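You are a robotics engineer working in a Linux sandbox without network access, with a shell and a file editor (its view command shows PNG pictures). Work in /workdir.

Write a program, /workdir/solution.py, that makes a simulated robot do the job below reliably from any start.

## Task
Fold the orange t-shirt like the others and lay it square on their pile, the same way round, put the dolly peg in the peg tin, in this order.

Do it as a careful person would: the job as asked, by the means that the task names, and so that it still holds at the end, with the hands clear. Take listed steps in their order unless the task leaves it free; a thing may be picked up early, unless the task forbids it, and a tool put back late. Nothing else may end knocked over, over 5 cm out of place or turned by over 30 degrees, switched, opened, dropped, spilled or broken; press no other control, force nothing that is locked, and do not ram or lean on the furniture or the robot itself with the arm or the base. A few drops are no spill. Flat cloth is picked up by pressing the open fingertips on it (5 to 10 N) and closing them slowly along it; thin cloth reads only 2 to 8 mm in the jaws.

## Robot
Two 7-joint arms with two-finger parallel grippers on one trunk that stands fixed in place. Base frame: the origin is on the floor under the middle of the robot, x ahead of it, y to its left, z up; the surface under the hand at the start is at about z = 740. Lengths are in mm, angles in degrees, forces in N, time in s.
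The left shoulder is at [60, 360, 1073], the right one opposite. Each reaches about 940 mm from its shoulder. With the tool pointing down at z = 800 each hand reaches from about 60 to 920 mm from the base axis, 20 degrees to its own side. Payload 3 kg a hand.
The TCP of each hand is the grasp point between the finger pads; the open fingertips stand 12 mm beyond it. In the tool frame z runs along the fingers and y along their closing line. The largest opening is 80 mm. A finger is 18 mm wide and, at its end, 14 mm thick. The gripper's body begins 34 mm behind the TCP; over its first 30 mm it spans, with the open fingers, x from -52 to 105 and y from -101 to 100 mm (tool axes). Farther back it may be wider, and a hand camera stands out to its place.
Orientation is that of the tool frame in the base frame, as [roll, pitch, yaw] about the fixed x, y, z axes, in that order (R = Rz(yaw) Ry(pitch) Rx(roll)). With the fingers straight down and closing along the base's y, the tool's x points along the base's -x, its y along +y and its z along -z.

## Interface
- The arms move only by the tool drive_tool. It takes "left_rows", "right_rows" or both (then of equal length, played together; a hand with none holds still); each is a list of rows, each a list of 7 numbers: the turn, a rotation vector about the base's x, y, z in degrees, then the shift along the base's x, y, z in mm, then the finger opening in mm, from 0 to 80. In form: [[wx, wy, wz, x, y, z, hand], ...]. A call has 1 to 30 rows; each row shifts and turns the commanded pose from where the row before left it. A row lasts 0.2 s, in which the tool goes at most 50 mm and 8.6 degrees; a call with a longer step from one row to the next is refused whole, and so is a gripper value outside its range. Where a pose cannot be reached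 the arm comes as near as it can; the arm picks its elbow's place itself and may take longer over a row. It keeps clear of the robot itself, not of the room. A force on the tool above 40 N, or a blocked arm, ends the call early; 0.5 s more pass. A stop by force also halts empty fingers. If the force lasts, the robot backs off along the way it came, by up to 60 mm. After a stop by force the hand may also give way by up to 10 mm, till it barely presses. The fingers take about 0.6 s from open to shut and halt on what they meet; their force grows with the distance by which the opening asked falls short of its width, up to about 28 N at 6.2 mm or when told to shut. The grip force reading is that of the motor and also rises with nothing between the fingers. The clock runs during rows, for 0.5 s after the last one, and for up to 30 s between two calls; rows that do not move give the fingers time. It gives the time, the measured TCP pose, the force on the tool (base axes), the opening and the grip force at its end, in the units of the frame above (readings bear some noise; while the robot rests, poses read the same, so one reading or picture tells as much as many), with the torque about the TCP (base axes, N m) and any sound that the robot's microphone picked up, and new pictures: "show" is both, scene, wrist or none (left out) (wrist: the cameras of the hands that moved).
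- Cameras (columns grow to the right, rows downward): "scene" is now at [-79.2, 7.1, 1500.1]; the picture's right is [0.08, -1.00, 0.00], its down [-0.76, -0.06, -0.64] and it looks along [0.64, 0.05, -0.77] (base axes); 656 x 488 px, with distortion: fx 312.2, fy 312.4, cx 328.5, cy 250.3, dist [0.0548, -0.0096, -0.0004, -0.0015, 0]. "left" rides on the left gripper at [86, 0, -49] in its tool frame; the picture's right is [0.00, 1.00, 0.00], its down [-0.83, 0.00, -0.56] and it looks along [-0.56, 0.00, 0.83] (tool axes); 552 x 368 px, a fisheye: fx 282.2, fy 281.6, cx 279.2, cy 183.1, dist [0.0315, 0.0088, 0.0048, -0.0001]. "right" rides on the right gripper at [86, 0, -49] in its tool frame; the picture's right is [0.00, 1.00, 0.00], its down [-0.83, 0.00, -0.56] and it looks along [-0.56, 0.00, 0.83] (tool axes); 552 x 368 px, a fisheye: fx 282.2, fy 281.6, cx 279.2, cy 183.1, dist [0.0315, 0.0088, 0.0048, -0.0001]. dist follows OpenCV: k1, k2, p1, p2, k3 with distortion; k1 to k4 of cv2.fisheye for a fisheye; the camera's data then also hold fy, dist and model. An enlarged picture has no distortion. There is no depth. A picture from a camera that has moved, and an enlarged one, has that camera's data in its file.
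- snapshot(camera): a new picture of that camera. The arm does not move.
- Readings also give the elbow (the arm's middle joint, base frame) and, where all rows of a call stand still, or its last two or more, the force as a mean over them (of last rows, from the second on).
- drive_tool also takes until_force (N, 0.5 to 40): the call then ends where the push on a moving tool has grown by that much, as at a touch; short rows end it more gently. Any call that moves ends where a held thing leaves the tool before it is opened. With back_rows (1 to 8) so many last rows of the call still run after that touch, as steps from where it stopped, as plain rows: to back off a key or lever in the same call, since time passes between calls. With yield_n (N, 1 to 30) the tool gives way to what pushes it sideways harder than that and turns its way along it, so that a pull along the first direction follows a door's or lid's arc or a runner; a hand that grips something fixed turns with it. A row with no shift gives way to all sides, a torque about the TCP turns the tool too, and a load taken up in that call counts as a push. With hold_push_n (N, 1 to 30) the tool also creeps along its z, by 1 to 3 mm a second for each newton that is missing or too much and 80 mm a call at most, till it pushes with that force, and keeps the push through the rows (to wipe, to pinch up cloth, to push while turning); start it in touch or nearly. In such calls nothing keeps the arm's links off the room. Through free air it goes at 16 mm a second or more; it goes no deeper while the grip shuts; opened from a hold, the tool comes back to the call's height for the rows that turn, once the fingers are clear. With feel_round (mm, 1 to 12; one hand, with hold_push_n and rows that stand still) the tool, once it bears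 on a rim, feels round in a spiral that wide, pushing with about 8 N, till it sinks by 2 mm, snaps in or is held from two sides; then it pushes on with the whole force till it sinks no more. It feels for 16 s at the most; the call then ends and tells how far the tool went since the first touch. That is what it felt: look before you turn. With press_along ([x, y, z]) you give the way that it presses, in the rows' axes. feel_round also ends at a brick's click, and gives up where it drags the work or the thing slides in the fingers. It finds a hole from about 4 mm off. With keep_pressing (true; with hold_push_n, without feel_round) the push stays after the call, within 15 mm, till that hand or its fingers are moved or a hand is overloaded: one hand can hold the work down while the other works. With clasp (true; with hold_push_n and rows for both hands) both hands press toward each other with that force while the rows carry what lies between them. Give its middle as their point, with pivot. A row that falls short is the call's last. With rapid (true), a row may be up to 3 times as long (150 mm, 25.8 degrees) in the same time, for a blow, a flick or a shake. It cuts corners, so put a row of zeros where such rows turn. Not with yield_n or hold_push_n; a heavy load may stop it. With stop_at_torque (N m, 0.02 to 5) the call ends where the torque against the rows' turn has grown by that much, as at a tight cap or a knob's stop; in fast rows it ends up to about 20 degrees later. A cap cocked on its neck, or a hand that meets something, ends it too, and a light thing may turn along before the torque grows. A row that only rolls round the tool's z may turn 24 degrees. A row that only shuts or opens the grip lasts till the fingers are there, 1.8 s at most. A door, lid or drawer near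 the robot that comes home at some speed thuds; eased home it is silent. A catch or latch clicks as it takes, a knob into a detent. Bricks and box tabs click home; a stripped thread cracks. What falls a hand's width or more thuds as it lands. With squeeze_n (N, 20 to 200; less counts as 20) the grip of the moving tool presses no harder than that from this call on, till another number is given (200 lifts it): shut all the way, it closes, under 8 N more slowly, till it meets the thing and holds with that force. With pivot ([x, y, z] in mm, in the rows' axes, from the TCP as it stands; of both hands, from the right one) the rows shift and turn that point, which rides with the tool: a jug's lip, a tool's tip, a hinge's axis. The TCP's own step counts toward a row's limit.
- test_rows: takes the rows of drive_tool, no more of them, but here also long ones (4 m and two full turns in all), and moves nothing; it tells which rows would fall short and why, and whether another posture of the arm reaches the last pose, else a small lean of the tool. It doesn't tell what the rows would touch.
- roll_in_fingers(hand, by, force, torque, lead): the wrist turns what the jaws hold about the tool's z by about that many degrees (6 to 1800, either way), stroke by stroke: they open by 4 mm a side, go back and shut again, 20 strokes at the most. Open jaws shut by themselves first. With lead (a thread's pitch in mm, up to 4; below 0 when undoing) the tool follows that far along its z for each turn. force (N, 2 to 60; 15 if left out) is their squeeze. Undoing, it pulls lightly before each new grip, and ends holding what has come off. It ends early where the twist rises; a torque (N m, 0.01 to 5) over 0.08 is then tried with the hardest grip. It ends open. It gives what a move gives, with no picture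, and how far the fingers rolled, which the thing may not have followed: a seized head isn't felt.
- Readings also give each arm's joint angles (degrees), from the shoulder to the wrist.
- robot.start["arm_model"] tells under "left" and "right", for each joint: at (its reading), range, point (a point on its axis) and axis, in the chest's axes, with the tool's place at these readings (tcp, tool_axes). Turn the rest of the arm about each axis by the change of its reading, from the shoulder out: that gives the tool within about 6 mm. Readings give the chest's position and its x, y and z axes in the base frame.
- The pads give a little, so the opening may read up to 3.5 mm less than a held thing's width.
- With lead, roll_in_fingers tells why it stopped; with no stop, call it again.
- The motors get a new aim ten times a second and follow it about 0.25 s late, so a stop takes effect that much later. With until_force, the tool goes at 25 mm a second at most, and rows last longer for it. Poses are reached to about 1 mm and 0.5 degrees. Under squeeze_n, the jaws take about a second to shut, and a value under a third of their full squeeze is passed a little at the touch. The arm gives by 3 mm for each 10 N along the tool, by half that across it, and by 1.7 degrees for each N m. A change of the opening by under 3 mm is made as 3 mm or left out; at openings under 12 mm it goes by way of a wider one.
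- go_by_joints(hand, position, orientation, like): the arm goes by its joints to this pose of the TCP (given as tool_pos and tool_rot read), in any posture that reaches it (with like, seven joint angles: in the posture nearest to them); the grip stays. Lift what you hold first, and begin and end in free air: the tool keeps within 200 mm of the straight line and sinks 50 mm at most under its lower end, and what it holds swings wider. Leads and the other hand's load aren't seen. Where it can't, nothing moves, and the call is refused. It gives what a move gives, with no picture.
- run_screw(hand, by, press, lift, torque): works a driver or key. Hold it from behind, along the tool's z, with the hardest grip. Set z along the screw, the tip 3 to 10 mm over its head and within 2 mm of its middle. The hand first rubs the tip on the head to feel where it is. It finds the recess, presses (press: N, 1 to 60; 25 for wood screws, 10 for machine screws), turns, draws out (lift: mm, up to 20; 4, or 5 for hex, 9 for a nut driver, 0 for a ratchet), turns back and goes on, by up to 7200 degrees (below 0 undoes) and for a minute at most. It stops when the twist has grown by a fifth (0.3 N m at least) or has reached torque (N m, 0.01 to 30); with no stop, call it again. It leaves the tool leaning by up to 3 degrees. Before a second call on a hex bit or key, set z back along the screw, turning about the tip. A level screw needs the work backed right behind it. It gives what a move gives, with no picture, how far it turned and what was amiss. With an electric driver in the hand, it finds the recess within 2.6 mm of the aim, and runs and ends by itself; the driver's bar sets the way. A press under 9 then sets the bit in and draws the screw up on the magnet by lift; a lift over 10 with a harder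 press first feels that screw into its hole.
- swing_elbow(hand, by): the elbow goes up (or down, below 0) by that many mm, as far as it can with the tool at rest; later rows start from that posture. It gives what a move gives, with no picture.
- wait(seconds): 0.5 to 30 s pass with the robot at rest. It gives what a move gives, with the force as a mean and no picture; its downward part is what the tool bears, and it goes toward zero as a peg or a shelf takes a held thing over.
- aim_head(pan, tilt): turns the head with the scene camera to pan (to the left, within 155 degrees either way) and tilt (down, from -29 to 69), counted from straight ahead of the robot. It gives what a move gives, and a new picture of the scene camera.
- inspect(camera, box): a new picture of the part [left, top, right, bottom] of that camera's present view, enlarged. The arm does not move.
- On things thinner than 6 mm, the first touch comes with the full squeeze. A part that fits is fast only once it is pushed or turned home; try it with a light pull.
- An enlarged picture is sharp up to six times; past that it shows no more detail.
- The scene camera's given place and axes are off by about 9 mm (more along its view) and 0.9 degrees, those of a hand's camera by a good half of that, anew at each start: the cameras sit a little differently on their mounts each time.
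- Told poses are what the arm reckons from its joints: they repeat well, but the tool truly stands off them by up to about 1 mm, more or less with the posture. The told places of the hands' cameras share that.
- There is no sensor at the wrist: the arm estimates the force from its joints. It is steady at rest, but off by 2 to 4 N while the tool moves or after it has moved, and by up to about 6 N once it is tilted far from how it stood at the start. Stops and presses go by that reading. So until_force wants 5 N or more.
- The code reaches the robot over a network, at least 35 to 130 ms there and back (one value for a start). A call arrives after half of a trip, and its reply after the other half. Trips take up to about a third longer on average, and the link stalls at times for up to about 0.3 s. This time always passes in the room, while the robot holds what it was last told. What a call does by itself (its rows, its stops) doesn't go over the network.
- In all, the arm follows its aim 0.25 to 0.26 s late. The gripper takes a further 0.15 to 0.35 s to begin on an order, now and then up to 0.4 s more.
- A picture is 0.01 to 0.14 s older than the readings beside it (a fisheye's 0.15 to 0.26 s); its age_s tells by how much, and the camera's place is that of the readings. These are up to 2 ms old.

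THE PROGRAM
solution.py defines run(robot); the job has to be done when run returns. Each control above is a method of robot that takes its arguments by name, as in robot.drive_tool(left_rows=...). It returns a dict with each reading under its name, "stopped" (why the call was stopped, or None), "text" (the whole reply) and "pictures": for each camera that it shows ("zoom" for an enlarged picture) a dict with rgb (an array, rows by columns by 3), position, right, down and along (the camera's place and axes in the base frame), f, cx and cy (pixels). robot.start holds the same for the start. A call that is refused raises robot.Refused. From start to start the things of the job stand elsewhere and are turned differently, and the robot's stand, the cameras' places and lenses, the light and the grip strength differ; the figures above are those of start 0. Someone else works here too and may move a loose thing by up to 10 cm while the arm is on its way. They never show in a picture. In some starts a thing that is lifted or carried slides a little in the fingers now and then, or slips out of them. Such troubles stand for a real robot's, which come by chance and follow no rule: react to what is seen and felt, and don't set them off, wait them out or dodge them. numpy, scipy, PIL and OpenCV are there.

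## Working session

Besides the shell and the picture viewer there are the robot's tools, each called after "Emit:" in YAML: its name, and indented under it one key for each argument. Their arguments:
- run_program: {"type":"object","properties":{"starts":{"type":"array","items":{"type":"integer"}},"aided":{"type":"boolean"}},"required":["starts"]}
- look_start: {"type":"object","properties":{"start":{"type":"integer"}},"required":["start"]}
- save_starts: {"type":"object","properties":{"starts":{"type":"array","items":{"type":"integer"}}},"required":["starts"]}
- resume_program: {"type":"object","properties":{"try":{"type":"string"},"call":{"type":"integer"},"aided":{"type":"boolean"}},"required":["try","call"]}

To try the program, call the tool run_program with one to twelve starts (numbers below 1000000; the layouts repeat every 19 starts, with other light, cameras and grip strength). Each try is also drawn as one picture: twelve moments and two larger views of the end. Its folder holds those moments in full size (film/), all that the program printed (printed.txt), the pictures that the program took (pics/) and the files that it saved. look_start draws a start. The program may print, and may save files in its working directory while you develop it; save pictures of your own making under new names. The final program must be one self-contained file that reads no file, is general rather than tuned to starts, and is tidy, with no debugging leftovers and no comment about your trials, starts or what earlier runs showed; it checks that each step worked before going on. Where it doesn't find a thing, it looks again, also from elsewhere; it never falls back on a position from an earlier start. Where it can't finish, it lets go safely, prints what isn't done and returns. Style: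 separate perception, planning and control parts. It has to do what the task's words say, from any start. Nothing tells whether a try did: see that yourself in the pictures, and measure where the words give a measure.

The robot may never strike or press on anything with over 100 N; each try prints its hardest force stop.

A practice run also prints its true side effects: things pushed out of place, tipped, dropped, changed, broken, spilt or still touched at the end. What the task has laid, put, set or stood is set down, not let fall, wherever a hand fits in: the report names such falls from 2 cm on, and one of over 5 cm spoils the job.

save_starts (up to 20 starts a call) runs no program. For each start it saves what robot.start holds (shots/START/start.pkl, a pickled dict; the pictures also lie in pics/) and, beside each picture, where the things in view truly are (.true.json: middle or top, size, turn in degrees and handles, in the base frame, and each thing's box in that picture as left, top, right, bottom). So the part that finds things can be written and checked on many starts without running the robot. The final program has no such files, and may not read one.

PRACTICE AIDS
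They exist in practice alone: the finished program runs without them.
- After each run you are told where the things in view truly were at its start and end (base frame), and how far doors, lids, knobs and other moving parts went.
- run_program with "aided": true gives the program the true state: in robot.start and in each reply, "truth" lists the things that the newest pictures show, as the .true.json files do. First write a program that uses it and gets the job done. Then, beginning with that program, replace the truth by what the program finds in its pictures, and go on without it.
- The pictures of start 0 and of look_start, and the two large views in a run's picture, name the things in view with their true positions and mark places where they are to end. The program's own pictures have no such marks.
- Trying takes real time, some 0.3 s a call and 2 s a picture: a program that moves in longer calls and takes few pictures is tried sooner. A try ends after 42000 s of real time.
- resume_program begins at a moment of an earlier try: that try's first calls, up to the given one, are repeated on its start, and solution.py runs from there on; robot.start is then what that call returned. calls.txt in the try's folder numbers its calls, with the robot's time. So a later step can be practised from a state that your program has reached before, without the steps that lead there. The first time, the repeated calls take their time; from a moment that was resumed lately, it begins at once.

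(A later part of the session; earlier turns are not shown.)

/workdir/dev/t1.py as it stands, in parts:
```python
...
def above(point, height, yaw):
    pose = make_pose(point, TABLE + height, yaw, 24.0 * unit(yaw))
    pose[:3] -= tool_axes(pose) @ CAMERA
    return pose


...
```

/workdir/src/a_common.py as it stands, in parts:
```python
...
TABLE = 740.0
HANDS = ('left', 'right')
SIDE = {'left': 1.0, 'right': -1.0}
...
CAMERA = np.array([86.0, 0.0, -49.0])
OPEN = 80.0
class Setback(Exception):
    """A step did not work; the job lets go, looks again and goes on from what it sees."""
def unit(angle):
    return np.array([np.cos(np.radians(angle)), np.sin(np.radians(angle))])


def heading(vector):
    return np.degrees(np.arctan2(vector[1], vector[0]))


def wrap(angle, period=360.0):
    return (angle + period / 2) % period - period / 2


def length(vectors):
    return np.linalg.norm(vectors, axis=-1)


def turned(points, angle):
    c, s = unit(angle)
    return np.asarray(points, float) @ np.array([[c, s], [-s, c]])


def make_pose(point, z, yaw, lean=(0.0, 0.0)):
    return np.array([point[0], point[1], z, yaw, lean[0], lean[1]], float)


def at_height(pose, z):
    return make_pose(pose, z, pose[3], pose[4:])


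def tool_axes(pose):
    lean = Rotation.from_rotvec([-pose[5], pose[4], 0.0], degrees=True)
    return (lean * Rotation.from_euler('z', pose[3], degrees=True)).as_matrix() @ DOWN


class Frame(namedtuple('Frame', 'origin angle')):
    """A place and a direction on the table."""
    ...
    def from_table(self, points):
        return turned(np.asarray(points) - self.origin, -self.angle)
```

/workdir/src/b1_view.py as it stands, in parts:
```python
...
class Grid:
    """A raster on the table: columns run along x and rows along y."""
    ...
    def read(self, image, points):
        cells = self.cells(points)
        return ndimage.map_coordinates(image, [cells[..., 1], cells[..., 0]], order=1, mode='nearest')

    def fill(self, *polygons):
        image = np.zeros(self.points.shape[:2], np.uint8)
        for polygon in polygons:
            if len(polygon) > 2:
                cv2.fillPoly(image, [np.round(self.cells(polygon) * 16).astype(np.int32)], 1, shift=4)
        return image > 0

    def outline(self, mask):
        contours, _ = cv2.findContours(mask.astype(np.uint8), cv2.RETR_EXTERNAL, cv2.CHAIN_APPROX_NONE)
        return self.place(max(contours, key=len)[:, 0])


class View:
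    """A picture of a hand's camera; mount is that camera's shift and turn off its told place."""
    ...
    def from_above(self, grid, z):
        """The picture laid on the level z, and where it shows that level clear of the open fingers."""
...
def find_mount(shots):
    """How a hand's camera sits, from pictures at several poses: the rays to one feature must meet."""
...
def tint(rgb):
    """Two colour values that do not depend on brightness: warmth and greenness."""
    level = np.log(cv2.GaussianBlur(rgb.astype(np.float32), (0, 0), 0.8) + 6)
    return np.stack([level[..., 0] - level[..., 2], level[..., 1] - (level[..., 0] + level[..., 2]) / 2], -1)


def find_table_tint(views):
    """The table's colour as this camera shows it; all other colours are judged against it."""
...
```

View /workdir/pics/a.png

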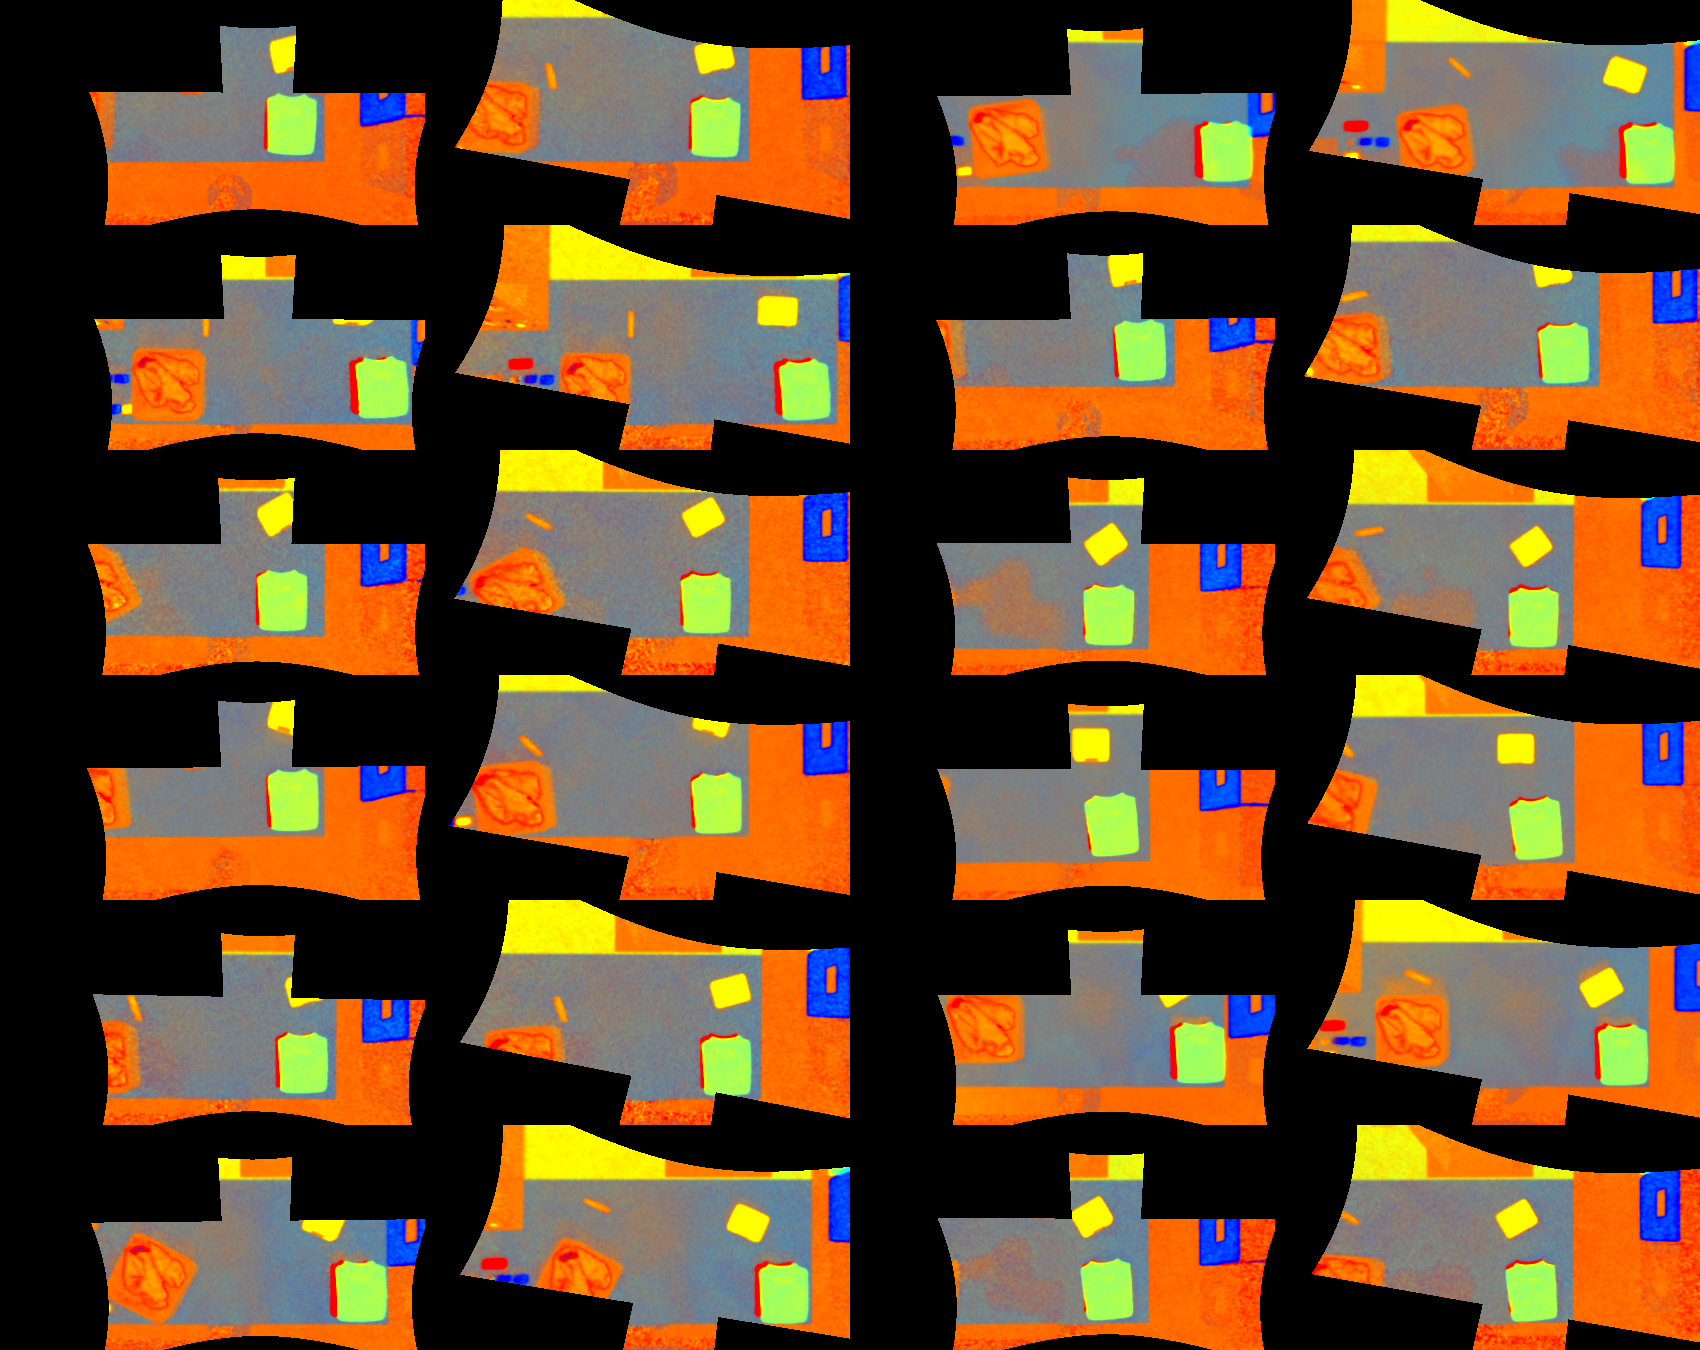

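```bash
cd /workdir && cat > src/b2_things.py <<'E'
def blobs(mask, grid, least):
    """The connected parts of a mask that cover at least that many square mm, largest first."""
    _, labels, stats, _ = cv2.connectedComponentsWithStats(mask.astype(np.uint8))
    areas = stats[1:, cv2.CC_STAT_AREA] * grid.cell ** 2
    return [labels == index + 1 for index in np.argsort(-areas) if areas[index] >= least]


def depth_inside(mask, grid):
    return cv2.distanceTransform(mask.astype(np.uint8), cv2.DIST_L2, 5) * grid.cell


def without_specks(mask, grid, size):
    cells = int(size / grid.cell) | 1
    return cv2.morphologyEx(mask.astype(np.uint8), cv2.MORPH_OPEN, np.ones((cells, cells), np.uint8)) > 0


class Sight:
    """A view laid on a level of the table and sorted by colour."""

    def __init__(self, view, table_tint, grid, z):
        self.view, self.table_tint, self.grid = view, table_tint, grid
        self.rgb, self.seen = view.from_above(grid, z)
        warm, green = np.moveaxis(tint(self.rgb) - table_tint, -1, 0)
        self.bare = self.seen & (np.abs(warm) < 0.16) & (np.abs(green) < 0.06)
        self.orange = without_specks(self.seen & (warm > 0.8) & (np.abs(green + 0.04) < 0.17), grid, 3)
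        self.yellow = without_specks(self.seen & (warm > 0.7) & (green > 0.14), grid, 3)
        self.wood = without_specks(self.seen & (np.abs(warm - 0.62) < 0.28) & (np.abs(green - 0.04) < 0.09), grid, 3)
        self.green = without_specks(self.seen & (warm < 0.45) & (green > 0.19), grid, 3)

    def on_level(self, z):
        return Sight(self.view, self.table_tint, self.grid, z)


class TableMap:
    """Where the table is and what stands on it."""

    GRID = Grid((150, -1050), (1150, 900), 3.0)

    def __init__(self, sights):
        grid = self.GRID
        self.sights = sights
        bare = blobs(without_specks(self.agreed('bare', 0.3), grid, 12), grid, 1e5)
        if not bare:
            raise Setback('the table is not in sight')
        self.top = grid.fill(cv2.convexHull(grid.outline(bare[0]).astype(np.float32))[:, 0])
        self.from_edge = depth_inside(self.top, grid) - depth_inside(~self.top, grid)
        self._set_things(self.top & ~bare[0])

    def agreed(self, colour, share=0.5):
        seen = sum(sight.seen.astype(int) for sight in self.sights)
        return sum(getattr(sight, colour).astype(int) for sight in self.sights) > share * seen

    def _set_things(self, things):
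        self.things = without_specks(things & (self.from_edge > 9), self.GRID, 8)
        self.from_things = depth_inside(~self.things, self.GRID) - depth_inside(self.things, self.GRID)

    def update(self, sight):
        """Take in what has moved; what the shirt hides stays as it was last seen."""
        sight = Sight(sight.view, sight.table_tint, self.GRID, TABLE)
        known = ndimage.minimum_filter(sight.seen, 5)
        known &= depth_inside(~ndimage.binary_fill_holes(sight.orange), self.GRID) > 25
        self._set_things(np.where(known, ~sight.bare, self.things))

    def clearance(self, points):
        return self.GRID.read(self.from_things, points)

    def inset(self, points):
        return self.GRID.read(self.from_edge, points)

    def room(self, points):
        return np.minimum(self.clearance(points), self.inset(points))


E
cat > src/b3_shirt.py <<'E'
def mirrored(half):
    return np.vstack([half, np.array(half, float)[::-1] * (1, -1)])


# The cut of the t-shirt: x runs from the hem to the collar. TRUNK leaves out the sleeves' loose ends.
SHIRT_LENGTH, HEM, SHOULDER_END = 435.0, (0.0, 158.0), (402.0, 133.0)
SHIRT = mirrored([HEM, (265, 160), (255, 192), (337, 246), SHOULDER_END, (SHIRT_LENGTH, 56), (423, 25)])
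TRUNK = mirrored([HEM, (265, 160), (270, 182), (368, 188), SHOULDER_END, (SHIRT_LENGTH, 56), (423, 25)])

Edge = namedtuple('Edge', 'point inward')


class Cloth:
    """The orange shirt as seen from above."""

    def __init__(self, sight):
        parts = blobs(sight.orange, sight.grid, 3000)
        if not parts:
            raise Setback('the orange shirt is not in sight')
        self.sight, self.grid = sight, sight.grid
        self.outline = self.grid.outline(parts[0])
        self.mask = self.grid.fill(self.outline)
        self.points = self.grid.points[self.mask]
        self.middle = self.points.mean(0)
        self.area = len(self.points) * self.grid.cell ** 2
        self.print_shows = bool(blobs(without_specks(self.mask & ~sight.orange & ~sight.bare, self.grid, 9),
                                      self.grid, 400))

    def edge_at(self, point, radius=45.0):
        """The edge at a point of the outline, and the share of a disc there that is cloth."""
        near = self.points[length(self.points - point) < radius]
        return Edge(point, heading(near.mean(0) - point)), len(near) * (self.grid.cell / radius) ** 2 / np.pi

    def tips(self, away_from):
        """The corners that stick out, first those that are sharp and far from a point."""
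        hull = cv2.convexHull(self.outline.astype(np.float32))[:, 0].astype(float)
        ranked = sorted(map(self.edge_at, hull), key=lambda tip: 300 * tip[1] - length(tip[0].point - away_from))
        tips = []
        for edge, _ in ranked:
            if all(length(edge.point - tip.point) > 40 for tip in tips):
                tips.append(edge)
        return tips

    def outermost(self, near, direction, radius):
        """The point of the outline near a place that lies farthest in a direction."""
        distance = length(self.outline - near)
        close = self.outline[distance <= max(radius, distance.min() + 10)]
        return close[np.argmax(close @ unit(direction))]


def cut(polygon, normal, offset):
    """The part of a polygon where point @ normal <= offset."""
    over = polygon @ normal - offset
    part = []
    for a, b, over_a, over_b in zip(polygon, np.roll(polygon, -1, 0), over, np.roll(over, -1)):
        if over_a <= 0:
            part.append(a)
        if over_a * over_b < 0:
            part.append(a + (b - a) * over_a / (over_a - over_b))
    return np.reshape(part, (-1, 2))


class Lie(namedtuple('Lie', 'x y angle scale_x scale_y crease_angle crease_offset')):
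    """How the shirt lies: spread out, with what is beyond one straight crease turned over."""

    NO_CREASE = 1000.0

    def beyond(self, points):
        return np.asarray(points) @ unit(self.crease_angle) - self.crease_offset

    def to_table(self, points):
        folded = points - 2 * np.maximum(self.beyond(points), 0)[..., None] * unit(self.crease_angle)
        return turned(folded * (self.scale_x, self.scale_y), self.angle) + (self.x, self.y)

    def layers(self, shape):
        normal = unit(self.crease_angle)
        return [self.to_table(cut(shape, sign * normal, sign * self.crease_offset)) for sign in (1, -1)]

    def misfit(self, mask, grid):
        """The share of the seen cloth that this lie fails to explain."""
        trunk, whole = grid.fill(*self.layers(TRUNK)), grid.fill(*self.layers(SHIRT))
        wrong = (trunk & ~mask).sum() + (mask & ~whole).sum() + 0.3 * (whole & ~trunk & ~mask).sum()
        return wrong / mask.sum() + 3 * ((self.scale_x - 0.98) ** 2 + (self.scale_y - 0.98) ** 2)


class LieFinder:
    """Fits the shirt's cut to its outline: coarsely over all creases and turns, then finely."""

    STEP = 5

    def __init__(self):
        grid = Grid((-500, -600), (900, 600), 6.0)
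        self.lies = [Lie(0, 0, 0, 0.98, 0.98, 0, Lie.NO_CREASE)]
        for angle in range(0, 180, 10):
            along = SHIRT @ unit(angle)
            self.lies += [Lie(0, 0, 0, 0.98, 0.98, angle, offset)
                          for offset in np.arange(along.min() + 50, along.max() - 40, 20)]
        self.middles, self.spectra, self.areas = map(np.array, zip(*(
            self._signature(grid.fill(*lie.layers(SHIRT)), grid) for lie in self.lies)))

    def _signature(self, mask, grid):
        middle = grid.points[mask].mean(0)
        radii = np.arange(5.0, 340.0, 10.0)
        rings = middle + radii[:, None, None] * unit(np.arange(0, 360, self.STEP)).T
        polar = grid.read(mask.astype(np.float32), rings) * np.sqrt(radii)[:, None]
        return middle, np.fft.rfft(polar), (polar ** 2).sum()

    def fit(self, cloth, creased):
        """The best lie with or without a crease, and its misfit."""
        grid = Grid(cloth.middle - 360, cloth.middle + 360, 4.0)
        mask = grid.fill(cloth.outline[::4])
        middle, spectrum, _ = self._signature(mask, grid)
        wrong = self.areas[:, None] - 2 * np.fft.irfft((spectrum * self.spectra.conj()).sum(1))
        wrong[ndimage.minimum_filter1d(wrong, 9, axis=1, mode='wrap') < wrong] = np.inf
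        wrong[slice(0, 1) if creased else slice(1, None)] = np.inf
        fits = []
        for index, turn in zip(*np.unravel_index(np.argsort(wrong, None)[:16 if creased else 3], wrong.shape)):
            x, y = middle - turned(self.middles[index], turn * self.STEP)
            rough = self.lies[index]._replace(x=x, y=y, angle=turn * self.STEP)
            fits.append(self._refine(rough, mask, grid, 7 if creased else 5))
        return min(fits, key=lambda fit: fit[1])

    @staticmethod
    def _refine(rough, mask, grid, free):
        pivot = np.array([SHIRT_LENGTH / 2, 0.0])

        def varied(change):
            lie = Lie(*(np.array(rough) + np.pad(change, (0, 7 - free)) * (12, 12, 4, 0.03, 0.03, 5, 12)))
            lie = lie._replace(crease_offset=lie.crease_offset
                               + pivot @ (unit(lie.crease_angle) - unit(rough.crease_angle)))
            x, y = rough.to_table(pivot) - lie.to_table(pivot) + 2 * np.array(lie[:2]) - rough[:2]
            return lie._replace(x=x, y=y)

        best = optimize.minimize(lambda change: varied(change).misfit(mask, grid), np.zeros(free),
                                 method='Nelder-Mead', options={'initial_simplex': np.eye(free + 1, free, -1),
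                                                                'xatol': 0.05, 'fatol': 1e-3, 'maxfev': 250})
        return varied(best.x), best.fun


def free_end(cloth, lie, corner):
    """The two hem corners or the two shoulders as edges, or None where they do not both lie free."""
    edges = []
    inward = np.sign(SHIRT_LENGTH / 2 - corner[0])
    for side in (1, -1):
        point = np.array(corner) * (1, side)
        inside = point + (25 * inward, -25 * side)
        cover = lie.layers(TRUNK)[int(lie.beyond(inside) <= 0)].astype(np.float32)
        place, within = lie.to_table(point), lie.to_table(inside)
        if len(cover) > 2 and cv2.pointPolygonTest(cover, within, True) > -15:
            return None
        along = heading(lie.to_table(inside + (inward, 0)) - within)
        if corner == HEM:
            found = cloth.outermost(place, heading(place - within), 50)
            edges.append(Edge(found + 0.6 * (lie.to_table(inside - (0, 25 * side)) - within), along))
        else:
            found = cloth.outline[np.argmin(length(cloth.outline - place))]
            edges.append(Edge(found, along))
        if length(found - place) > 55:
            return None
    return edges


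E
cat > src/c1_plan.py <<'E'
# ======================================================================================
# Planning
# ======================================================================================

SHOULDER = {hand: np.array([60.0, 360.0 * side, 1073.0]) for hand, side in SIDE.items()}
ARM_LENGTH, WRIST_BACK, WRIST_ASIDE = 703.0, 207.0, 88.0
YAW_RANGE = 145.0
THING_HEIGHT = 55.0
TRAVEL_Z = TABLE + 115.0
# The underside of the gripper's body and of its camera, in the tool frame.
UNDERSIDE = np.array([(x, y, -34.0) for x in (-34, 34) for y in range(-100, 101, 25)]
                     + [(x, y, -34.0) for x in (-52, 70, 105) for y in (-24, 24)])

Pinch = namedtuple('Pinch', 'pose slide width cost')


def yaw_middle(hand, point):
    """The yaw at which the wrist's last joint stands in the middle of its range."""
    return heading(point[:2] - SHOULDER[hand][:2]) - 45.0 * SIDE[hand]


def in_reach(hand, pose):
    along = tool_axes(pose)[:, 2]
    flange = pose[:3] - WRIST_BACK * along - SHOULDER[hand]
    stretch = np.hypot(flange @ along, length(np.cross(flange, along)) - WRIST_ASIDE)
    return 230.0 < stretch < ARM_LENGTH and abs(pose[3] - yaw_middle(hand, pose)) <= YAW_RANGE


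def eased(hand, pose):
    """The pose turned into the wrist's range and leaning toward the shoulder as far as its reach needs."""
    pose = pose.copy()
    middle = yaw_middle(hand, pose)
    pose[3] = np.clip(pose[3], middle - YAW_RANGE + 1, middle + YAW_RANGE - 1)
    home = SHOULDER[hand][:2] - pose[:2]
    while length(home) > 450 and length(pose[4:]) < 42 and not in_reach(hand, pose):
        pose[4:] += 2.0 * home / length(home)
    return pose


def is_clear(pose, width, table):
    """Whether the hand keeps off the table with its body, and off what stands there altogether."""
    fingers = [(x, side * (width / 2 + 14), 10.0) for x in (-9, 9) for side in (-1, 1)]
    points = pose[:3] + np.vstack([UNDERSIDE, fingers]) @ tool_axes(pose).T
    low = points[points[:, 2] < TABLE + THING_HEIGHT, :2]
    return points[:len(UNDERSIDE), 2].min() > TABLE + 14 and bool(np.all(table.clearance(low) > 14))


def raised_clear(pose, width, table):
    while pose[2] < TRAVEL_Z and not is_clear(pose, width, table):
        pose = at_height(pose, pose[2] + 5)
    return pose


def camera_pose(point, height, yaw, lean=24.0):
    """The pose that holds the hand's camera over a point; at this lean it looks straight down past the fingers."""
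    pose = make_pose(point, TABLE + height, yaw, lean * unit(yaw))
    pose[:3] -= tool_axes(pose) @ CAMERA
    return pose


def plan_look(hand, point, height, yaw_now):
    """A pose from which the hand's camera sees a point from above, or from as near there as it gets."""
    easy = SHOULDER[hand][:2] + (450.0, 0.0)
    for share in np.linspace(0, 1, 21):
        for yaw in sorted(range(-270, 271, 15), key=lambda yaw: abs(yaw - yaw_now)):
            pose = camera_pose(point + share * (easy - point), height, yaw)
            if in_reach(hand, pose):
                return pose
    raise Setback('there is no pose to look from')


def plan_pinch(hand, edge, depth, table, yaw_now, swivel=0, width=40.0):
    """How to pinch an edge: one finger stays on the cloth while the other scoops the edge up to it."""
    spot = edge.point + (depth - 4) * unit(edge.inward)
    middle = yaw_middle(hand, spot)
    options = []
    for turn, flip, lean in itertools.product(range(-swivel, swivel + 1, 15), (-90, 90), range(-30, 31, 6)):
        closing = edge.inward + turn
        slide = (width / 2 - 4) * unit(closing)
        yaw = middle + wrap(closing + flip - middle)
        pose = make_pose(spot - slide, TABLE + 11, yaw, lean * unit(closing + 90) - 5 * unit(closing))
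        cost = abs(turn) + 1.5 * abs(lean) + 0.05 * abs(yaw - yaw_now) + 0.1 * abs(yaw - middle)
        options.append(Pinch(pose, slide, width, cost))
    for pinch in sorted(options, key=lambda pinch: pinch.cost):
        ends = pinch.pose, pinch.pose + np.r_[pinch.slide, np.zeros(4)]
        if all(in_reach(hand, pose) and is_clear(pose, width, table) for pose in ends):
            return pinch
    return None


def plan_lane(table):
    """Where to spread the shirt: the frame's origin is at the collar and its x runs to the hem."""
    def along_lane(shape):
        points = np.concatenate([np.linspace(a, b, 5) for a, b in zip(shape, np.roll(shape, -1, 0))])
        return points * (-1, 1) + (SHIRT_LENGTH, 0)

    def lack(have, want):
        return np.maximum(want - have, 0) ** 2

    origins = Grid((220, -650), (620, 450), 10.0).points.reshape(-1, 1, 2)
    best = []
    for angle in range(-30, 31, 3):
        trunk, whole = (origins + turned(along_lane(shape), angle) for shape in (TRUNK, SHIRT))
        cost = 20 * lack(table.inset(trunk).min(1), 30) + lack(table.clearance(trunk).min(1), 80)
        cost += lack(table.clearance(whole).min(1), 40) + 1.5 * angle ** 2
        for hand, side in SIDE.items():
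            reach = length(origins[:, 0] + turned((SHIRT_LENGTH, 80 * side), angle) - SHOULDER[hand][:2])
            cost += 0.1 * lack(740, reach) + 2 * lack(830, reach)
        best.append((cost.min(), Frame(origins[np.argmin(cost), 0], float(angle))))
    return min(best, key=lambda option: option[0])[1]


def plan_drawing(first, last, count=6):
    """A way that lays hanging cloth down behind the hand: level at first, then ever steeper."""
    shares = np.linspace(0, 1, count + 1)
    return [at_height(first + share * (last - first), first[2] + share ** 1.25 * (last[2] - first[2]))
            for share in shares]


E
cat > src/d1_arms.py <<'E'
# ======================================================================================
# Control
# ======================================================================================

class Arms:
    """Moves the hands through poses and works their fingers."""

    def __init__(self, robot):
        self.robot, self.reading = robot, robot.start
        self.jaws = dict.fromkeys(HANDS, OPEN)

    def pose(self, hand):
        point = np.array(self.reading[hand + '_tool_pos'], float)
        axes = Rotation.from_euler('xyz', self.reading[hand + '_tool_rot'], degrees=True).as_matrix()
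        up = -axes[:, 2]
        pose = make_pose(point, point[2], 0.0, unit(heading(up)) * heading((up[2], length(up[:2]))))
        middle = yaw_middle(hand, point)
        pose[3] = middle + wrap(-heading(tool_axes(pose).T @ axes[:, 0]) - middle)
        return pose

    def opening(self, hand):
        return self.reading[hand + '_opening']

    def holds(self, hand):
        return self.jaws[hand] == 0 and self.opening(hand) > 0.6

    def drive(self, steps, **options):
        """Play each hand's steps (turn, shift and opening); a stop that was not asked for is a setback."""
        for first in range(0, len(next(iter(steps.values()))), 30):
            rows = {hand + '_rows': np.array(steps[hand][first:first + 30], float).tolist() for hand in steps}
            try:
                self.reading = self.robot.drive_tool(**rows, **options)
            except self.robot.Refused as refusal:
                raise Setback(f'a move was refused: {refusal}') from refusal
            if self.reading['stopped']:
                if 'until_force' in options:
                    return
                raise Setback(self.reading['stopped'])

    def follow(self, ways, step=45.0, rest=0, **options):
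        """Move the hands together, each through its list of poses."""
        now = {hand: self.pose(hand) for hand in ways}
        steps = {hand: [] for hand in ways}
        for goals in zip(*ways.values()):
            changes = {hand: goal - now[hand] for hand, goal in zip(ways, goals)}
            count = 1 + int(max(max(length(d[:3]) / step, length(d[3:]) / 7.0) for d in changes.values()))
            for hand, _ in itertools.product(ways, range(count)):
                then = now[hand] + changes[hand] / count
                turn = Rotation.from_matrix(tool_axes(then) @ tool_axes(now[hand]).T).as_rotvec(degrees=True)
                steps[hand].append([*turn, *(then - now[hand])[:3], self.jaws[hand]])
                now[hand] = then
        self.drive({hand: steps[hand] + [[0.0] * 6 + [self.jaws[hand]]] * rest for hand in ways}, **options)

    def carry(self, ways, **options):
        """Follow the ways with something in each hand, and see that it is still there."""
        self.follow({hand: [eased(hand, pose) for pose in way] for hand, way in ways.items()}, **options)
        if not all(map(self.holds, ways)):
            raise Setback('what was held has slipped out of the fingers')

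    def parking(self, hand):
        return eased(hand, make_pose((290.0, 620.0 * SIDE[hand]), TABLE + 300, self.pose(hand)[3]))

    def travel(self, goals, **options):
        """Bring empty hands to poses, over all that stands on the table; an idle hand makes way."""
        ways = {}
        for hand in HANDS:
            now, goal = self.pose(hand), goals.get(hand)
            if goal is None:
                goal = self.parking(hand)
                if self.holds(hand) or length((goal - now)[:3]) < 20:
                    continue
            ways[hand] = [at_height(pose, max(pose[2], TRAVEL_Z)) for pose in (now, goal)]
            ways[hand] += [at_height(goal, max(goal[2], min(goal[2] + 18, TRAVEL_Z))), goal]
        if ways:
            self.follow(ways, **options)
        if any(length((self.pose(hand) - goal)[:2]) > 5 for hand, goal in goals.items()):
            self.follow({hand: [goal] for hand, goal in goals.items()}, **options)

    def pinch(self, pinches, thickness=0.0):
        """Press the open fingers on the cloth and shut them along it."""
        self.jaws.update({hand: pinch.width for hand, pinch in pinches.items()})
        self.travel({hand: at_height(pinch.pose, TABLE + 17 + thickness) for hand, pinch in pinches.items()})
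        self.jaws.update(dict.fromkeys(pinches, 0.0))
        self.drive({hand: [[0.0] * 6 + [pinch.width]] * 3
                    + [[0, 0, 0, *pinch.slide / 5, 0, pinch.width * left / 5] for left in (4, 3, 2, 1, 0)]
                    for hand, pinch in pinches.items()}, hold_push_n=7)

    def release(self, directions, width=28.0):
        """Open the fingers a little and draw them off the cloth, each hand in its direction."""
        self.jaws.update(dict.fromkeys(directions, width))
        self.drive({hand: [[0, 0, 0, *(on * unit(direction)), up, width]
                           for on, up in ((0, 0), (12, 4), (12, 20), (0, 45))]
                    for hand, direction in directions.items()})


class Eyes:
    """Takes pictures with the hands' cameras."""

    # Camera places from which the two hands survey the table: x, y to the hand's side, height, yaw, lean.
    SURVEY = ((330, 280, 400, 40, 0), (430, 300, 480, 0, 24), (500, 500, 520, 90, 24),
              (640, 420, 420, 130, 12), (600, 290, 580, 175, 24))

    def __init__(self, arms):
        self.arms = arms
        self.mounts, self.table_tints = {}, {}

    def survey(self):
        """Look over the whole table from several places; this also tells how the cameras sit."""
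        shots = {hand: [] for hand in HANDS}
        self.arms.jaws = dict.fromkeys(HANDS, OPEN)
        for x, y, height, yaw, lean in self.SURVEY:
            self.arms.travel({hand: camera_pose((x, y * side), height, -yaw * side, lean)
                              for hand, side in SIDE.items()}, rest=2, show='wrist')
            for hand in HANDS:
                shots[hand].append((self.arms.reading['pictures'][hand], self.arms.pose(hand)))
        sights = []
        for hand in HANDS:
            self.mounts[hand] = find_mount(shots[hand])
            views = [View(picture, pose, self.mounts[hand]) for picture, pose in shots[hand]]
            if hand not in self.table_tints:
                self.table_tints[hand] = find_table_tint(views)
            sights += [Sight(view, self.table_tints[hand], TableMap.GRID, TABLE) for view in views]
        return TableMap(sights)

    def look(self, hand, point, radius, z, height=520.0):
        """An enlarged picture of the surroundings of a point, taken from above and laid on the level z."""
        self.arms.jaws[hand] = OPEN
        self.arms.travel({hand: plan_look(hand, point, height, self.arms.pose(hand)[3])})
        pose, mount = self.arms.pose(hand), self.mounts[hand]
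        picture = self.arms.robot.inspect(camera=hand, box=self._box(hand, pose, point, radius))['pictures']['zoom']
        grid = Grid(point - 1.2 * radius, point + 1.2 * radius, 1.0)
        return Sight(View(picture, pose, mount), self.table_tints[hand], grid, z)

    def _box(self, hand, pose, point, radius):
        """The part of the camera's picture that shows a circle on the table."""
        start = self.arms.robot.start
        lens = start['pictures'][hand]
        then = Rotation.from_euler('xyz', start[hand + '_tool_rot'], degrees=True).as_matrix()
        axes = tool_axes(pose) @ then.T @ np.column_stack([lens['right'], lens['down'], lens['along']])
        circle = np.column_stack([point + radius * unit(np.arange(0, 360, 15)).T, np.full(24, TABLE)])
        rays = (circle - pose[:3] - tool_axes(pose) @ CAMERA) @ axes
        across = length(rays[:, :2])[:, None]
        pixels = (lens['cx'], lens['cy']) + lens['f'] * rays[:, :2] / across * np.arctan2(across, rays[:, 2:])
        pixels = np.clip(pixels, 0, np.array(lens['rgb'].shape[1::-1]) - 1)
        return [int(value) for value in (*pixels.min(0), *pixels.max(0))]


E
cat > src/e1_unfold.py <<'E'
class Spreading:
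    """Takes the shirt out of its heap and lays it flat, face down, with the collar toward the robot."""

    HANG_Z, HOLD_Z = TABLE + 550.0, TABLE + 480.0

    def __init__(self, arms, eyes, table, finder):
        self.arms, self.eyes, self.table, self.finder = arms, eyes, table, finder
        self.lane = plan_lane(table)

    def look(self):
        sight = self.eyes.look('right', self.lane.to_table((SHIRT_LENGTH / 2, 0)), 320, TABLE + 5)
        self.table.update(sight)
        self.lane = plan_lane(self.table)
        return Cloth(sight)

    def run(self):
        self.fetch()
        self.take_far_ends(self.look(), self.lane.to_table((400, 40)))
        self.spread()
        for _ in range(ROUNDS):
            cloth = self.look()
            flat, flat_misfit = self.finder.fit(cloth, creased=False)
            collar_near = abs(wrap(flat.angle - self.lane.angle)) > 90
            if flat_misfit < 0.05 and collar_near and not cloth.print_shows:
                return cloth, flat
            if flat_misfit < 0.10 and collar_near == cloth.print_shows:
                self.take_far_ends(cloth, self.lane.to_table((SHIRT_LENGTH / 2, -600)))
            elif not self.take_one_end(cloth, flat, flat_misfit):
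                self.take_far_ends(cloth, self.lane.to_table((SHIRT_LENGTH / 2, 600)))
            self.spread()
        raise Setback('the shirt does not come to lie flat')

    def fetch(self):
        """Lift the heap by its top and draw it out along the lane."""
        heaps = blobs(self.table.agreed('orange'), TableMap.GRID, 3000)
        if not heaps:
            raise Setback('the orange shirt is not in sight')
        point = TableMap.GRID.points[heaps[0]].mean(0)
        hand = 'left' if point[1] > 0 else 'right'
        for z in (TABLE + 55, TABLE + 38, TABLE + 24):
            point = Cloth(self.eyes.look(hand, point, 200, TABLE + 50, height=400)).middle
            pose = eased(hand, make_pose(point, z, 0.0))
            self.arms.jaws[hand] = 40.0
            self.arms.travel({hand: pose})
            self.arms.jaws[hand] = 0.0
            self.arms.follow({hand: [pose]}, rest=1)
            if self.arms.holds(hand):
                break
        yaw = self.lane.angle - 90 * SIDE[hand]
        first = make_pose(self.lane.to_table((-20, 40 * SIDE[hand])), TABLE + 440, yaw)
        last = make_pose(self.lane.to_table((380, 40 * SIDE[hand])), TABLE + 55, yaw)
        self.arms.carry({hand: [at_height(pose, TABLE + 440), first]}, rest=2)
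        self.arms.carry({hand: plan_drawing(first, last)})
        self.arms.release({hand: self.lane.angle}, width=60.0)

    def take_tip(self, hand, cloth, away_from):
        for tip in cloth.tips(away_from)[:4]:
            for depth in (28, 40):
                pinch = plan_pinch(hand, tip, depth, self.table, self.arms.pose(hand)[3], swivel=90)
                if pinch:
                    self.arms.pinch({hand: pinch}, thickness=2)
                    if self.arms.holds(hand):
                        return
        raise Setback('no tip of the shirt could be pinched')

    def take_far_ends(self, cloth, away_from):
        """Hang the shirt from a tip in the right hand, draw it out, and take its other end with the left."""
        self.take_tip('right', cloth, away_from)
        pose = self.arms.pose('right')
        first = make_pose(self.lane.to_table((250, 150)), self.HANG_Z, pose[3])
        last = make_pose(self.lane.to_table((150, -320)), TABLE + 200, pose[3])
        self.arms.carry({'right': [at_height(pose, TABLE + 200), first]}, rest=3)
        self.arms.carry({'right': plan_drawing(first, last)})
        cloth = Cloth(self.eyes.look('left', self.lane.to_table((220, 90)), 240, TABLE + 8, height=420))
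        self.take_tip('left', cloth, last[:2])

    def take_one_end(self, cloth, flat, flat_misfit):
        """Pinch both hem corners or both shoulders, if the shirt lies so that they can be told."""
        lie, misfit = self.finder.fit(cloth, creased=True)
        if flat_misfit < misfit + 0.015:
            lie, misfit = flat, flat_misfit
        ends = [end for end in (free_end(cloth, lie, corner) for corner in (HEM, SHOULDER_END)) if end]
        ends.sort(key=lambda end: self.lane.from_table(end[0].point + end[1].point)[0])
        for end in ends if misfit < 0.2 else []:
            end.sort(key=lambda edge: -self.lane.from_table(edge.point)[1])
            edges = dict(zip(HANDS, end))
            for depth in (26, 36, 46):
                pinches = {hand: plan_pinch(hand, edge, depth, self.table, -90 * SIDE[hand], swivel=60)
                           for hand, edge in edges.items() if not self.arms.holds(hand)}
                if not all(pinches.values()):
                    break
                self.arms.pinch(pinches)
                if all(map(self.arms.holds, HANDS)):
                    return True
        return False

    def spread(self):
        """Lift the shirt with both hands, pull it taut between them and lay it down along the lane."""
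        poses = {hand: self.arms.pose(hand) for hand in HANDS}
        across = (poses['left'] - poses['right'])[:2]
        turn = wrap(self.lane.angle + 90 - heading(across))

        def abreast(along, aside, span, z):
            return {hand: make_pose(self.lane.to_table((along, aside + side * span / 2)), z, poses[hand][3] + turn)
                    for hand, side in SIDE.items()}

        span = max(length(across) - 15, 235.0)
        lifted, held = abreast(140, 0, span, TABLE + 270), abreast(40, 0, span, self.HOLD_Z)
        self.arms.carry({hand: [at_height(poses[hand], poses[hand][2] + 70), lifted[hand], held[hand]]
                         for hand in HANDS})
        self.arms.carry({hand: [pose] for hand, pose in abreast(40, 0, 520, self.HOLD_Z).items()},
                        step=6, until_force=5)
        span = length((self.arms.pose('left') - self.arms.pose('right'))[:2]) - 15

        def end_cost(place):
            ends = np.array([pose[:2] for pose in abreast(*place, span, TABLE).values()])
            return 0.2 * (abs(place[1]) - place[0]) - min(self.table.clearance(ends).min(), 50)

        places = itertools.product(range(415, 354, -20), range(-40, 41, 10)) if span > 340 else [(415, 0)]
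        along, aside = min(places, key=end_cost)
        first, last = abreast(-50, aside, span, TABLE + 450), abreast(along, aside, span, TABLE + 32)
        self.arms.carry({hand: plan_drawing(first[hand], raised_clear(eased(hand, last[hand]), 28, self.table))
                         for hand in HANDS})
        self.arms.release(dict.fromkeys(HANDS, self.lane.angle))


E
cat > dev/hook.py <<'E'
# ---- dev hooks
import pickle, time, traceback
LOG = open('log.txt', 'w'); T0 = time.time(); PICS = []
np.set_printoptions(precision=1, suppress=True, linewidth=200)
def log(*a):
    print(*a, file=LOG, flush=True)
def R(x):
    return np.round(np.asarray(x, float)).astype(int).tolist()
_drive = Arms.drive
def drive(self, steps, **o):
    try:
        _drive(self, steps, **o)
    finally:
        r = self.reading
        who = [f.name for f in traceback.extract_stack()[-7:-1] if f.name not in ('follow', 'run', '<module>', 'wrapped')][-3:]
        log('t=%.0f/%.0f' % (r['t'], time.time() - T0), '.'.join(who), *['%s%s f%s w%.1f g%.0f' % (h[0], R(self.pose(h)), R(r[h + '_contact_force']), r[h + '_opening'], r[h + '_gripper_force']) for h in steps], (r['stopped'] or '')[:110])
Arms.drive = drive
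_follow = Arms.follow
def follow(self, ways, **o):
    _follow(self, ways, **o)
    for h, w in ways.items():
        e = self.pose(h) - w[-1]
        if np.abs(e).max() > 5 and 'until_force' not in o: log('  SHORT', h, R(e), R(self.reading[h + '_joint angles']))
Arms.follow = follow
class Spy:
    def __init__(self, robot): self._r = robot; self.truth = None; self.n = 0
    def __getattr__(self, k):
        f = getattr(self._r, k)
        if k in ('start', 'Refused'): return f
        def wrapped(**kw):
            r = f(**kw); self.n += 1
            if k == 'inspect': self.truth = r.get('truth')
            return r
        return wrapped
def flush():
    if PICS:
        s, im = PICS[-1]
        cv2.imwrite('o%02d.jpg' % len(PICS), im.transpose(1, 0, 2)[::-1, ::-1, ::-1])
def draw(points, colour, closed=True):
    s, im = PICS[-1]
    if len(points): cv2.polylines(im, [np.round(s.grid.cells(points)).astype(np.int32)], closed, colour, 2)
    flush()
_look = Eyes.look
def look(self, hand, point, radius, z, **k):
    s = _look(self, hand, point, radius, z, **k)
    PICS.append((s, s.rgb.copy())); flush()
    t = [t for t in self.arms.robot.truth or [] if 'orange' in t['name']]
    pickle.dump(dict(view=vars(s.view), tint=s.table_tint, point=point, radius=radius, z=z, truth=self.arms.robot.truth), open('o%02d.pkl' % len(PICS), 'wb'))
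    log('LOOK', len(PICS), 'call', self.arms.robot.n, *([R(t[0]['own_corners']), R(t[0]['neck']), t[0]['lies_open'], t[0]['top_z']] if t else []))
    if t:
        for p, c in zip(t[0]['own_corners'] + [t[0]['neck']], ((0, 0, 255), (0, 255, 255), (255, 0, 255), (255, 255, 255), (0, 0, 0))):
            draw(np.array(p[:2]) + 5 * unit(np.arange(0, 360, 45)).T, c)
    return s
Eyes.look = look
_fit = LieFinder.fit
def fit(self, cloth, creased):
    lie, m = _fit(self, cloth, creased)
    log('  FIT', creased, np.array(lie), '%.2f %.2f misfit %.3f' % (lie.scale_x, lie.scale_y, m), 'area', cloth.area, 'print', cloth.print_shows)
    if creased or m < .15:
        for l in lie.layers(SHIRT): draw(l, (255, 255, 0) if creased else (255, 255, 255))
    return lie, m
LieFinder.fit = fit
_pinch = Arms.pinch
def pinch(self, pinches, **k):
    for p in pinches.values():
        d = p.slide / length(p.slide) * p.width / 2
        draw([p.pose[:2] - d, p.pose[:2] + d], (0, 255, 0))
    _pinch(self, pinches, **k)
Arms.pinch = pinch
_survey = Eyes.survey
def survey(self):
    t = _survey(self)
    log('MOUNTS', {h: np.round(m, 3).tolist() for h, m in self.mounts.items()}, {h: np.round(m.astype(float), 3).tolist() for h, m in self.table_tints.items()})
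    pickle.dump([(vars(s.view), s.table_tint) for s in t.sights], open('survey.pkl', 'wb'))
    return t
Eyes.survey = survey
_lane = plan_lane
def plan_lane(table):
    l = _lane(table); log('  LANE', R(l.origin), l.angle)
    im = np.dstack([table.top * 120, table.things * 255, table.GRID.fill(l.to_table(SHIRT * (-1, 1) + (435, 0))) * 255]).astype(np.uint8)
    cv2.imwrite('map.png', im.transpose(1, 0, 2)[::-1, ::-1])
    return l
E
cat > dev/t2.py <<'E'
ROUNDS = 3
def run(robot):
    arms = Arms(Spy(robot)); eyes = Eyes(arms)
    try:
        table = eyes.survey()
        S = Spreading(arms, eyes, table, LieFinder())
        S.run()
        print('flat')
    except Setback as e:
        print('setback', e); log(traceback.format_exc())
        S.look()
E
cat > dev/s5.py <<'E'
import pickle,glob,time,json
exec(''.join(open(f).read() for f in sorted(glob.glob('src/*.py'))))
ims=[]
for d in sorted(glob.glob('runs/019_*'),key=lambda s:int(s.split('start')[1])):
    shots=pickle.load(open(d+'/shots.pkl','rb')); M=pickle.load(open(d+'/mount.pkl','rb'))
    S=[]
    t=time.time()
    for h in HANDS:
        V=[View(p,q,M[h]) for p,q in shots[h]]; t0=find_table_tint(V)
        S+=[Sight(v,t0,TableMap.GRID,TABLE) for v in V]
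    table=TableMap(S); l=plan_lane(table)
    print(d,l,[round(length(l.to_table((435,80*s))-SHOULDER[h][:2])) for h,s in SIDE.items()],round(time.time()-t,1))
    im = np.dstack([table.top * 120, table.things * 255, table.GRID.fill(l.to_table(SHIRT * (-1, 1) + (435, 0))) * 255]).astype(np.uint8)
    ims.append(cv2.resize(im.transpose(1,0,2)[::-1,::-1],None,fx=.6,fy=.6))
top=np.vstack([np.hstack(ims[i:i+4]) for i in range(0,12,4)])
t=time.time();F=LieFinder();print(time.time()-t)
ims=[]
for f in ['runs/004_start0/o3.png','runs/004_start9/o3.png','runs/004_start13/o3.png','runs/004_start17/o3.png','runs/006_start0/o1.png']:
    im=cv2.imread(f); class_=type('S',(),{})()
    tt=tint(im[...,::-1]); tt-=np.median(tt.reshape(-1,2),0)
    class_.grid=Grid((0,0),(600,600),1.); class_.orange=without_specks((tt[...,0]>.8)&(abs(tt[...,1]+.04)<.17),class_.grid,3); class_.bare=length(tt)<.1
    c=Cloth(class_); t=time.time()
    for cr in (False,True):
        lie,m=F.fit(c,cr); print(f,cr,np.round(lie,2),round(m,3),c.print_shows,round(time.time()-t,1))
    for l in lie.layers(SHIRT): cv2.polylines(im,[l.astype(np.int32)],True,(0,255,255),2)
    for k in (HEM,SHOULDER_END):
        for e in free_end(c,lie,k) or []: cv2.line(im,e.point.astype(int),(e.point+30*unit(e.inward)).astype(int),(0,255,0),3)
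    ims.append(cv2.resize(im,(312,312)))
cv2.imwrite('pics/a.png',np.vstack([top,np.hstack(ims)]))
E
python dev/s5.py
```

```text
runs/019_start2 Frame(origin=array([420., -10.]), angle=0.0) [846, 840] 1.1
runs/019_start3 Frame(origin=array([ 390., -390.]), angle=30.0) [812, 756] 1.0
runs/019_start4 Frame(origin=array([ 300., -410.]), angle=18.0) [842, 678] 1.0
runs/019_start6 Frame(origin=array([420.,   0.]), angle=0.0) [843, 843] 0.9
runs/019_start8 Frame(origin=array([330., -50.]), angle=6.0) [750, 763] 0.9
runs/019_start9 Frame(origin=array([310.,  70.]), angle=0.0) [716, 769] 1.0
runs/019_start10 Frame(origin=array([420., -50.]), angle=3.0) [848, 838] 1.0
runs/019_start11 Frame(origin=array([320.,  80.]), angle=0.0) [723, 783] 1.0
runs/019_start13 Frame(origin=array([310., -90.]), angle=6.0) [748, 730] 1.0
runs/019_start15 Frame(origin=array([ 370., -250.]), angle=18.0) [805, 767] 1.0
runs/019_start16 Frame(origin=array([ 320., -300.]), angle=12.0) [830, 706] 1.0
runs/019_start17 Frame(origin=array([270.,  50.]), angle=6.0) [661, 752] 1.0
0.13532757759094238
runs/004_start0/o3.png False [5.2840e+01 4.9225e+02 3.4675e+02 9.0000e-01 6.7000e-01 0.0000e+00
 1.0000e+03] 0.89 False 0.1
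runs/004_start0/o3.png True [ 58.57 510.16   0.56   0.97   0.96  90.24  -0.  ] 0.222 False 0.9
runs/004_start9/o3.png False [2.2768e+02 5.3979e+02 3.3082e+02 8.7000e-01 7.5000e-01 0.0000e+00
 1.0000e+03] 0.84 True 0.1
runs/004_start9/o3.png True [1.8674e+02 5.3905e+02 3.5287e+02 9.6000e-01 9.6000e-01 9.0050e+01
 1.0000e-01] 0.261 True 1.0
runs/004_start13/o3.png False [3.9447e+02 5.2530e+02 2.1879e+02 7.5000e-01 7.1000e-01 0.0000e+00
 1.0000e+03] 1.047 False 0.1
runs/004_start13/o3.png True [ 124.13  597.19  323.58    0.81    0.87  126.65 -128.49] 0.392 False 1.1
runs/004_start17/o3.png False [4.3579e+02 5.1790e+02 2.1056e+02 8.1000e-01 6.9000e-01 0.0000e+00
 1.0000e+03] 0.873 True 0.1
runs/004_start17/o3.png True [ 232.94  686.54  278.51    0.84    0.91  176.68 -205.99] 0.229 True 1.0
runs/006_start0/o1.png False [2.9195e+02 8.2200e+01 9.0040e+01 9.9000e-01 9.7000e-01 0.0000e+00
 1.0000e+03] 0.03 False 0.1
runs/006_start0/o1.png True [292.07  84.81  90.33   0.98   0.98  91.88 183.37] 0.022 False 0.8
```

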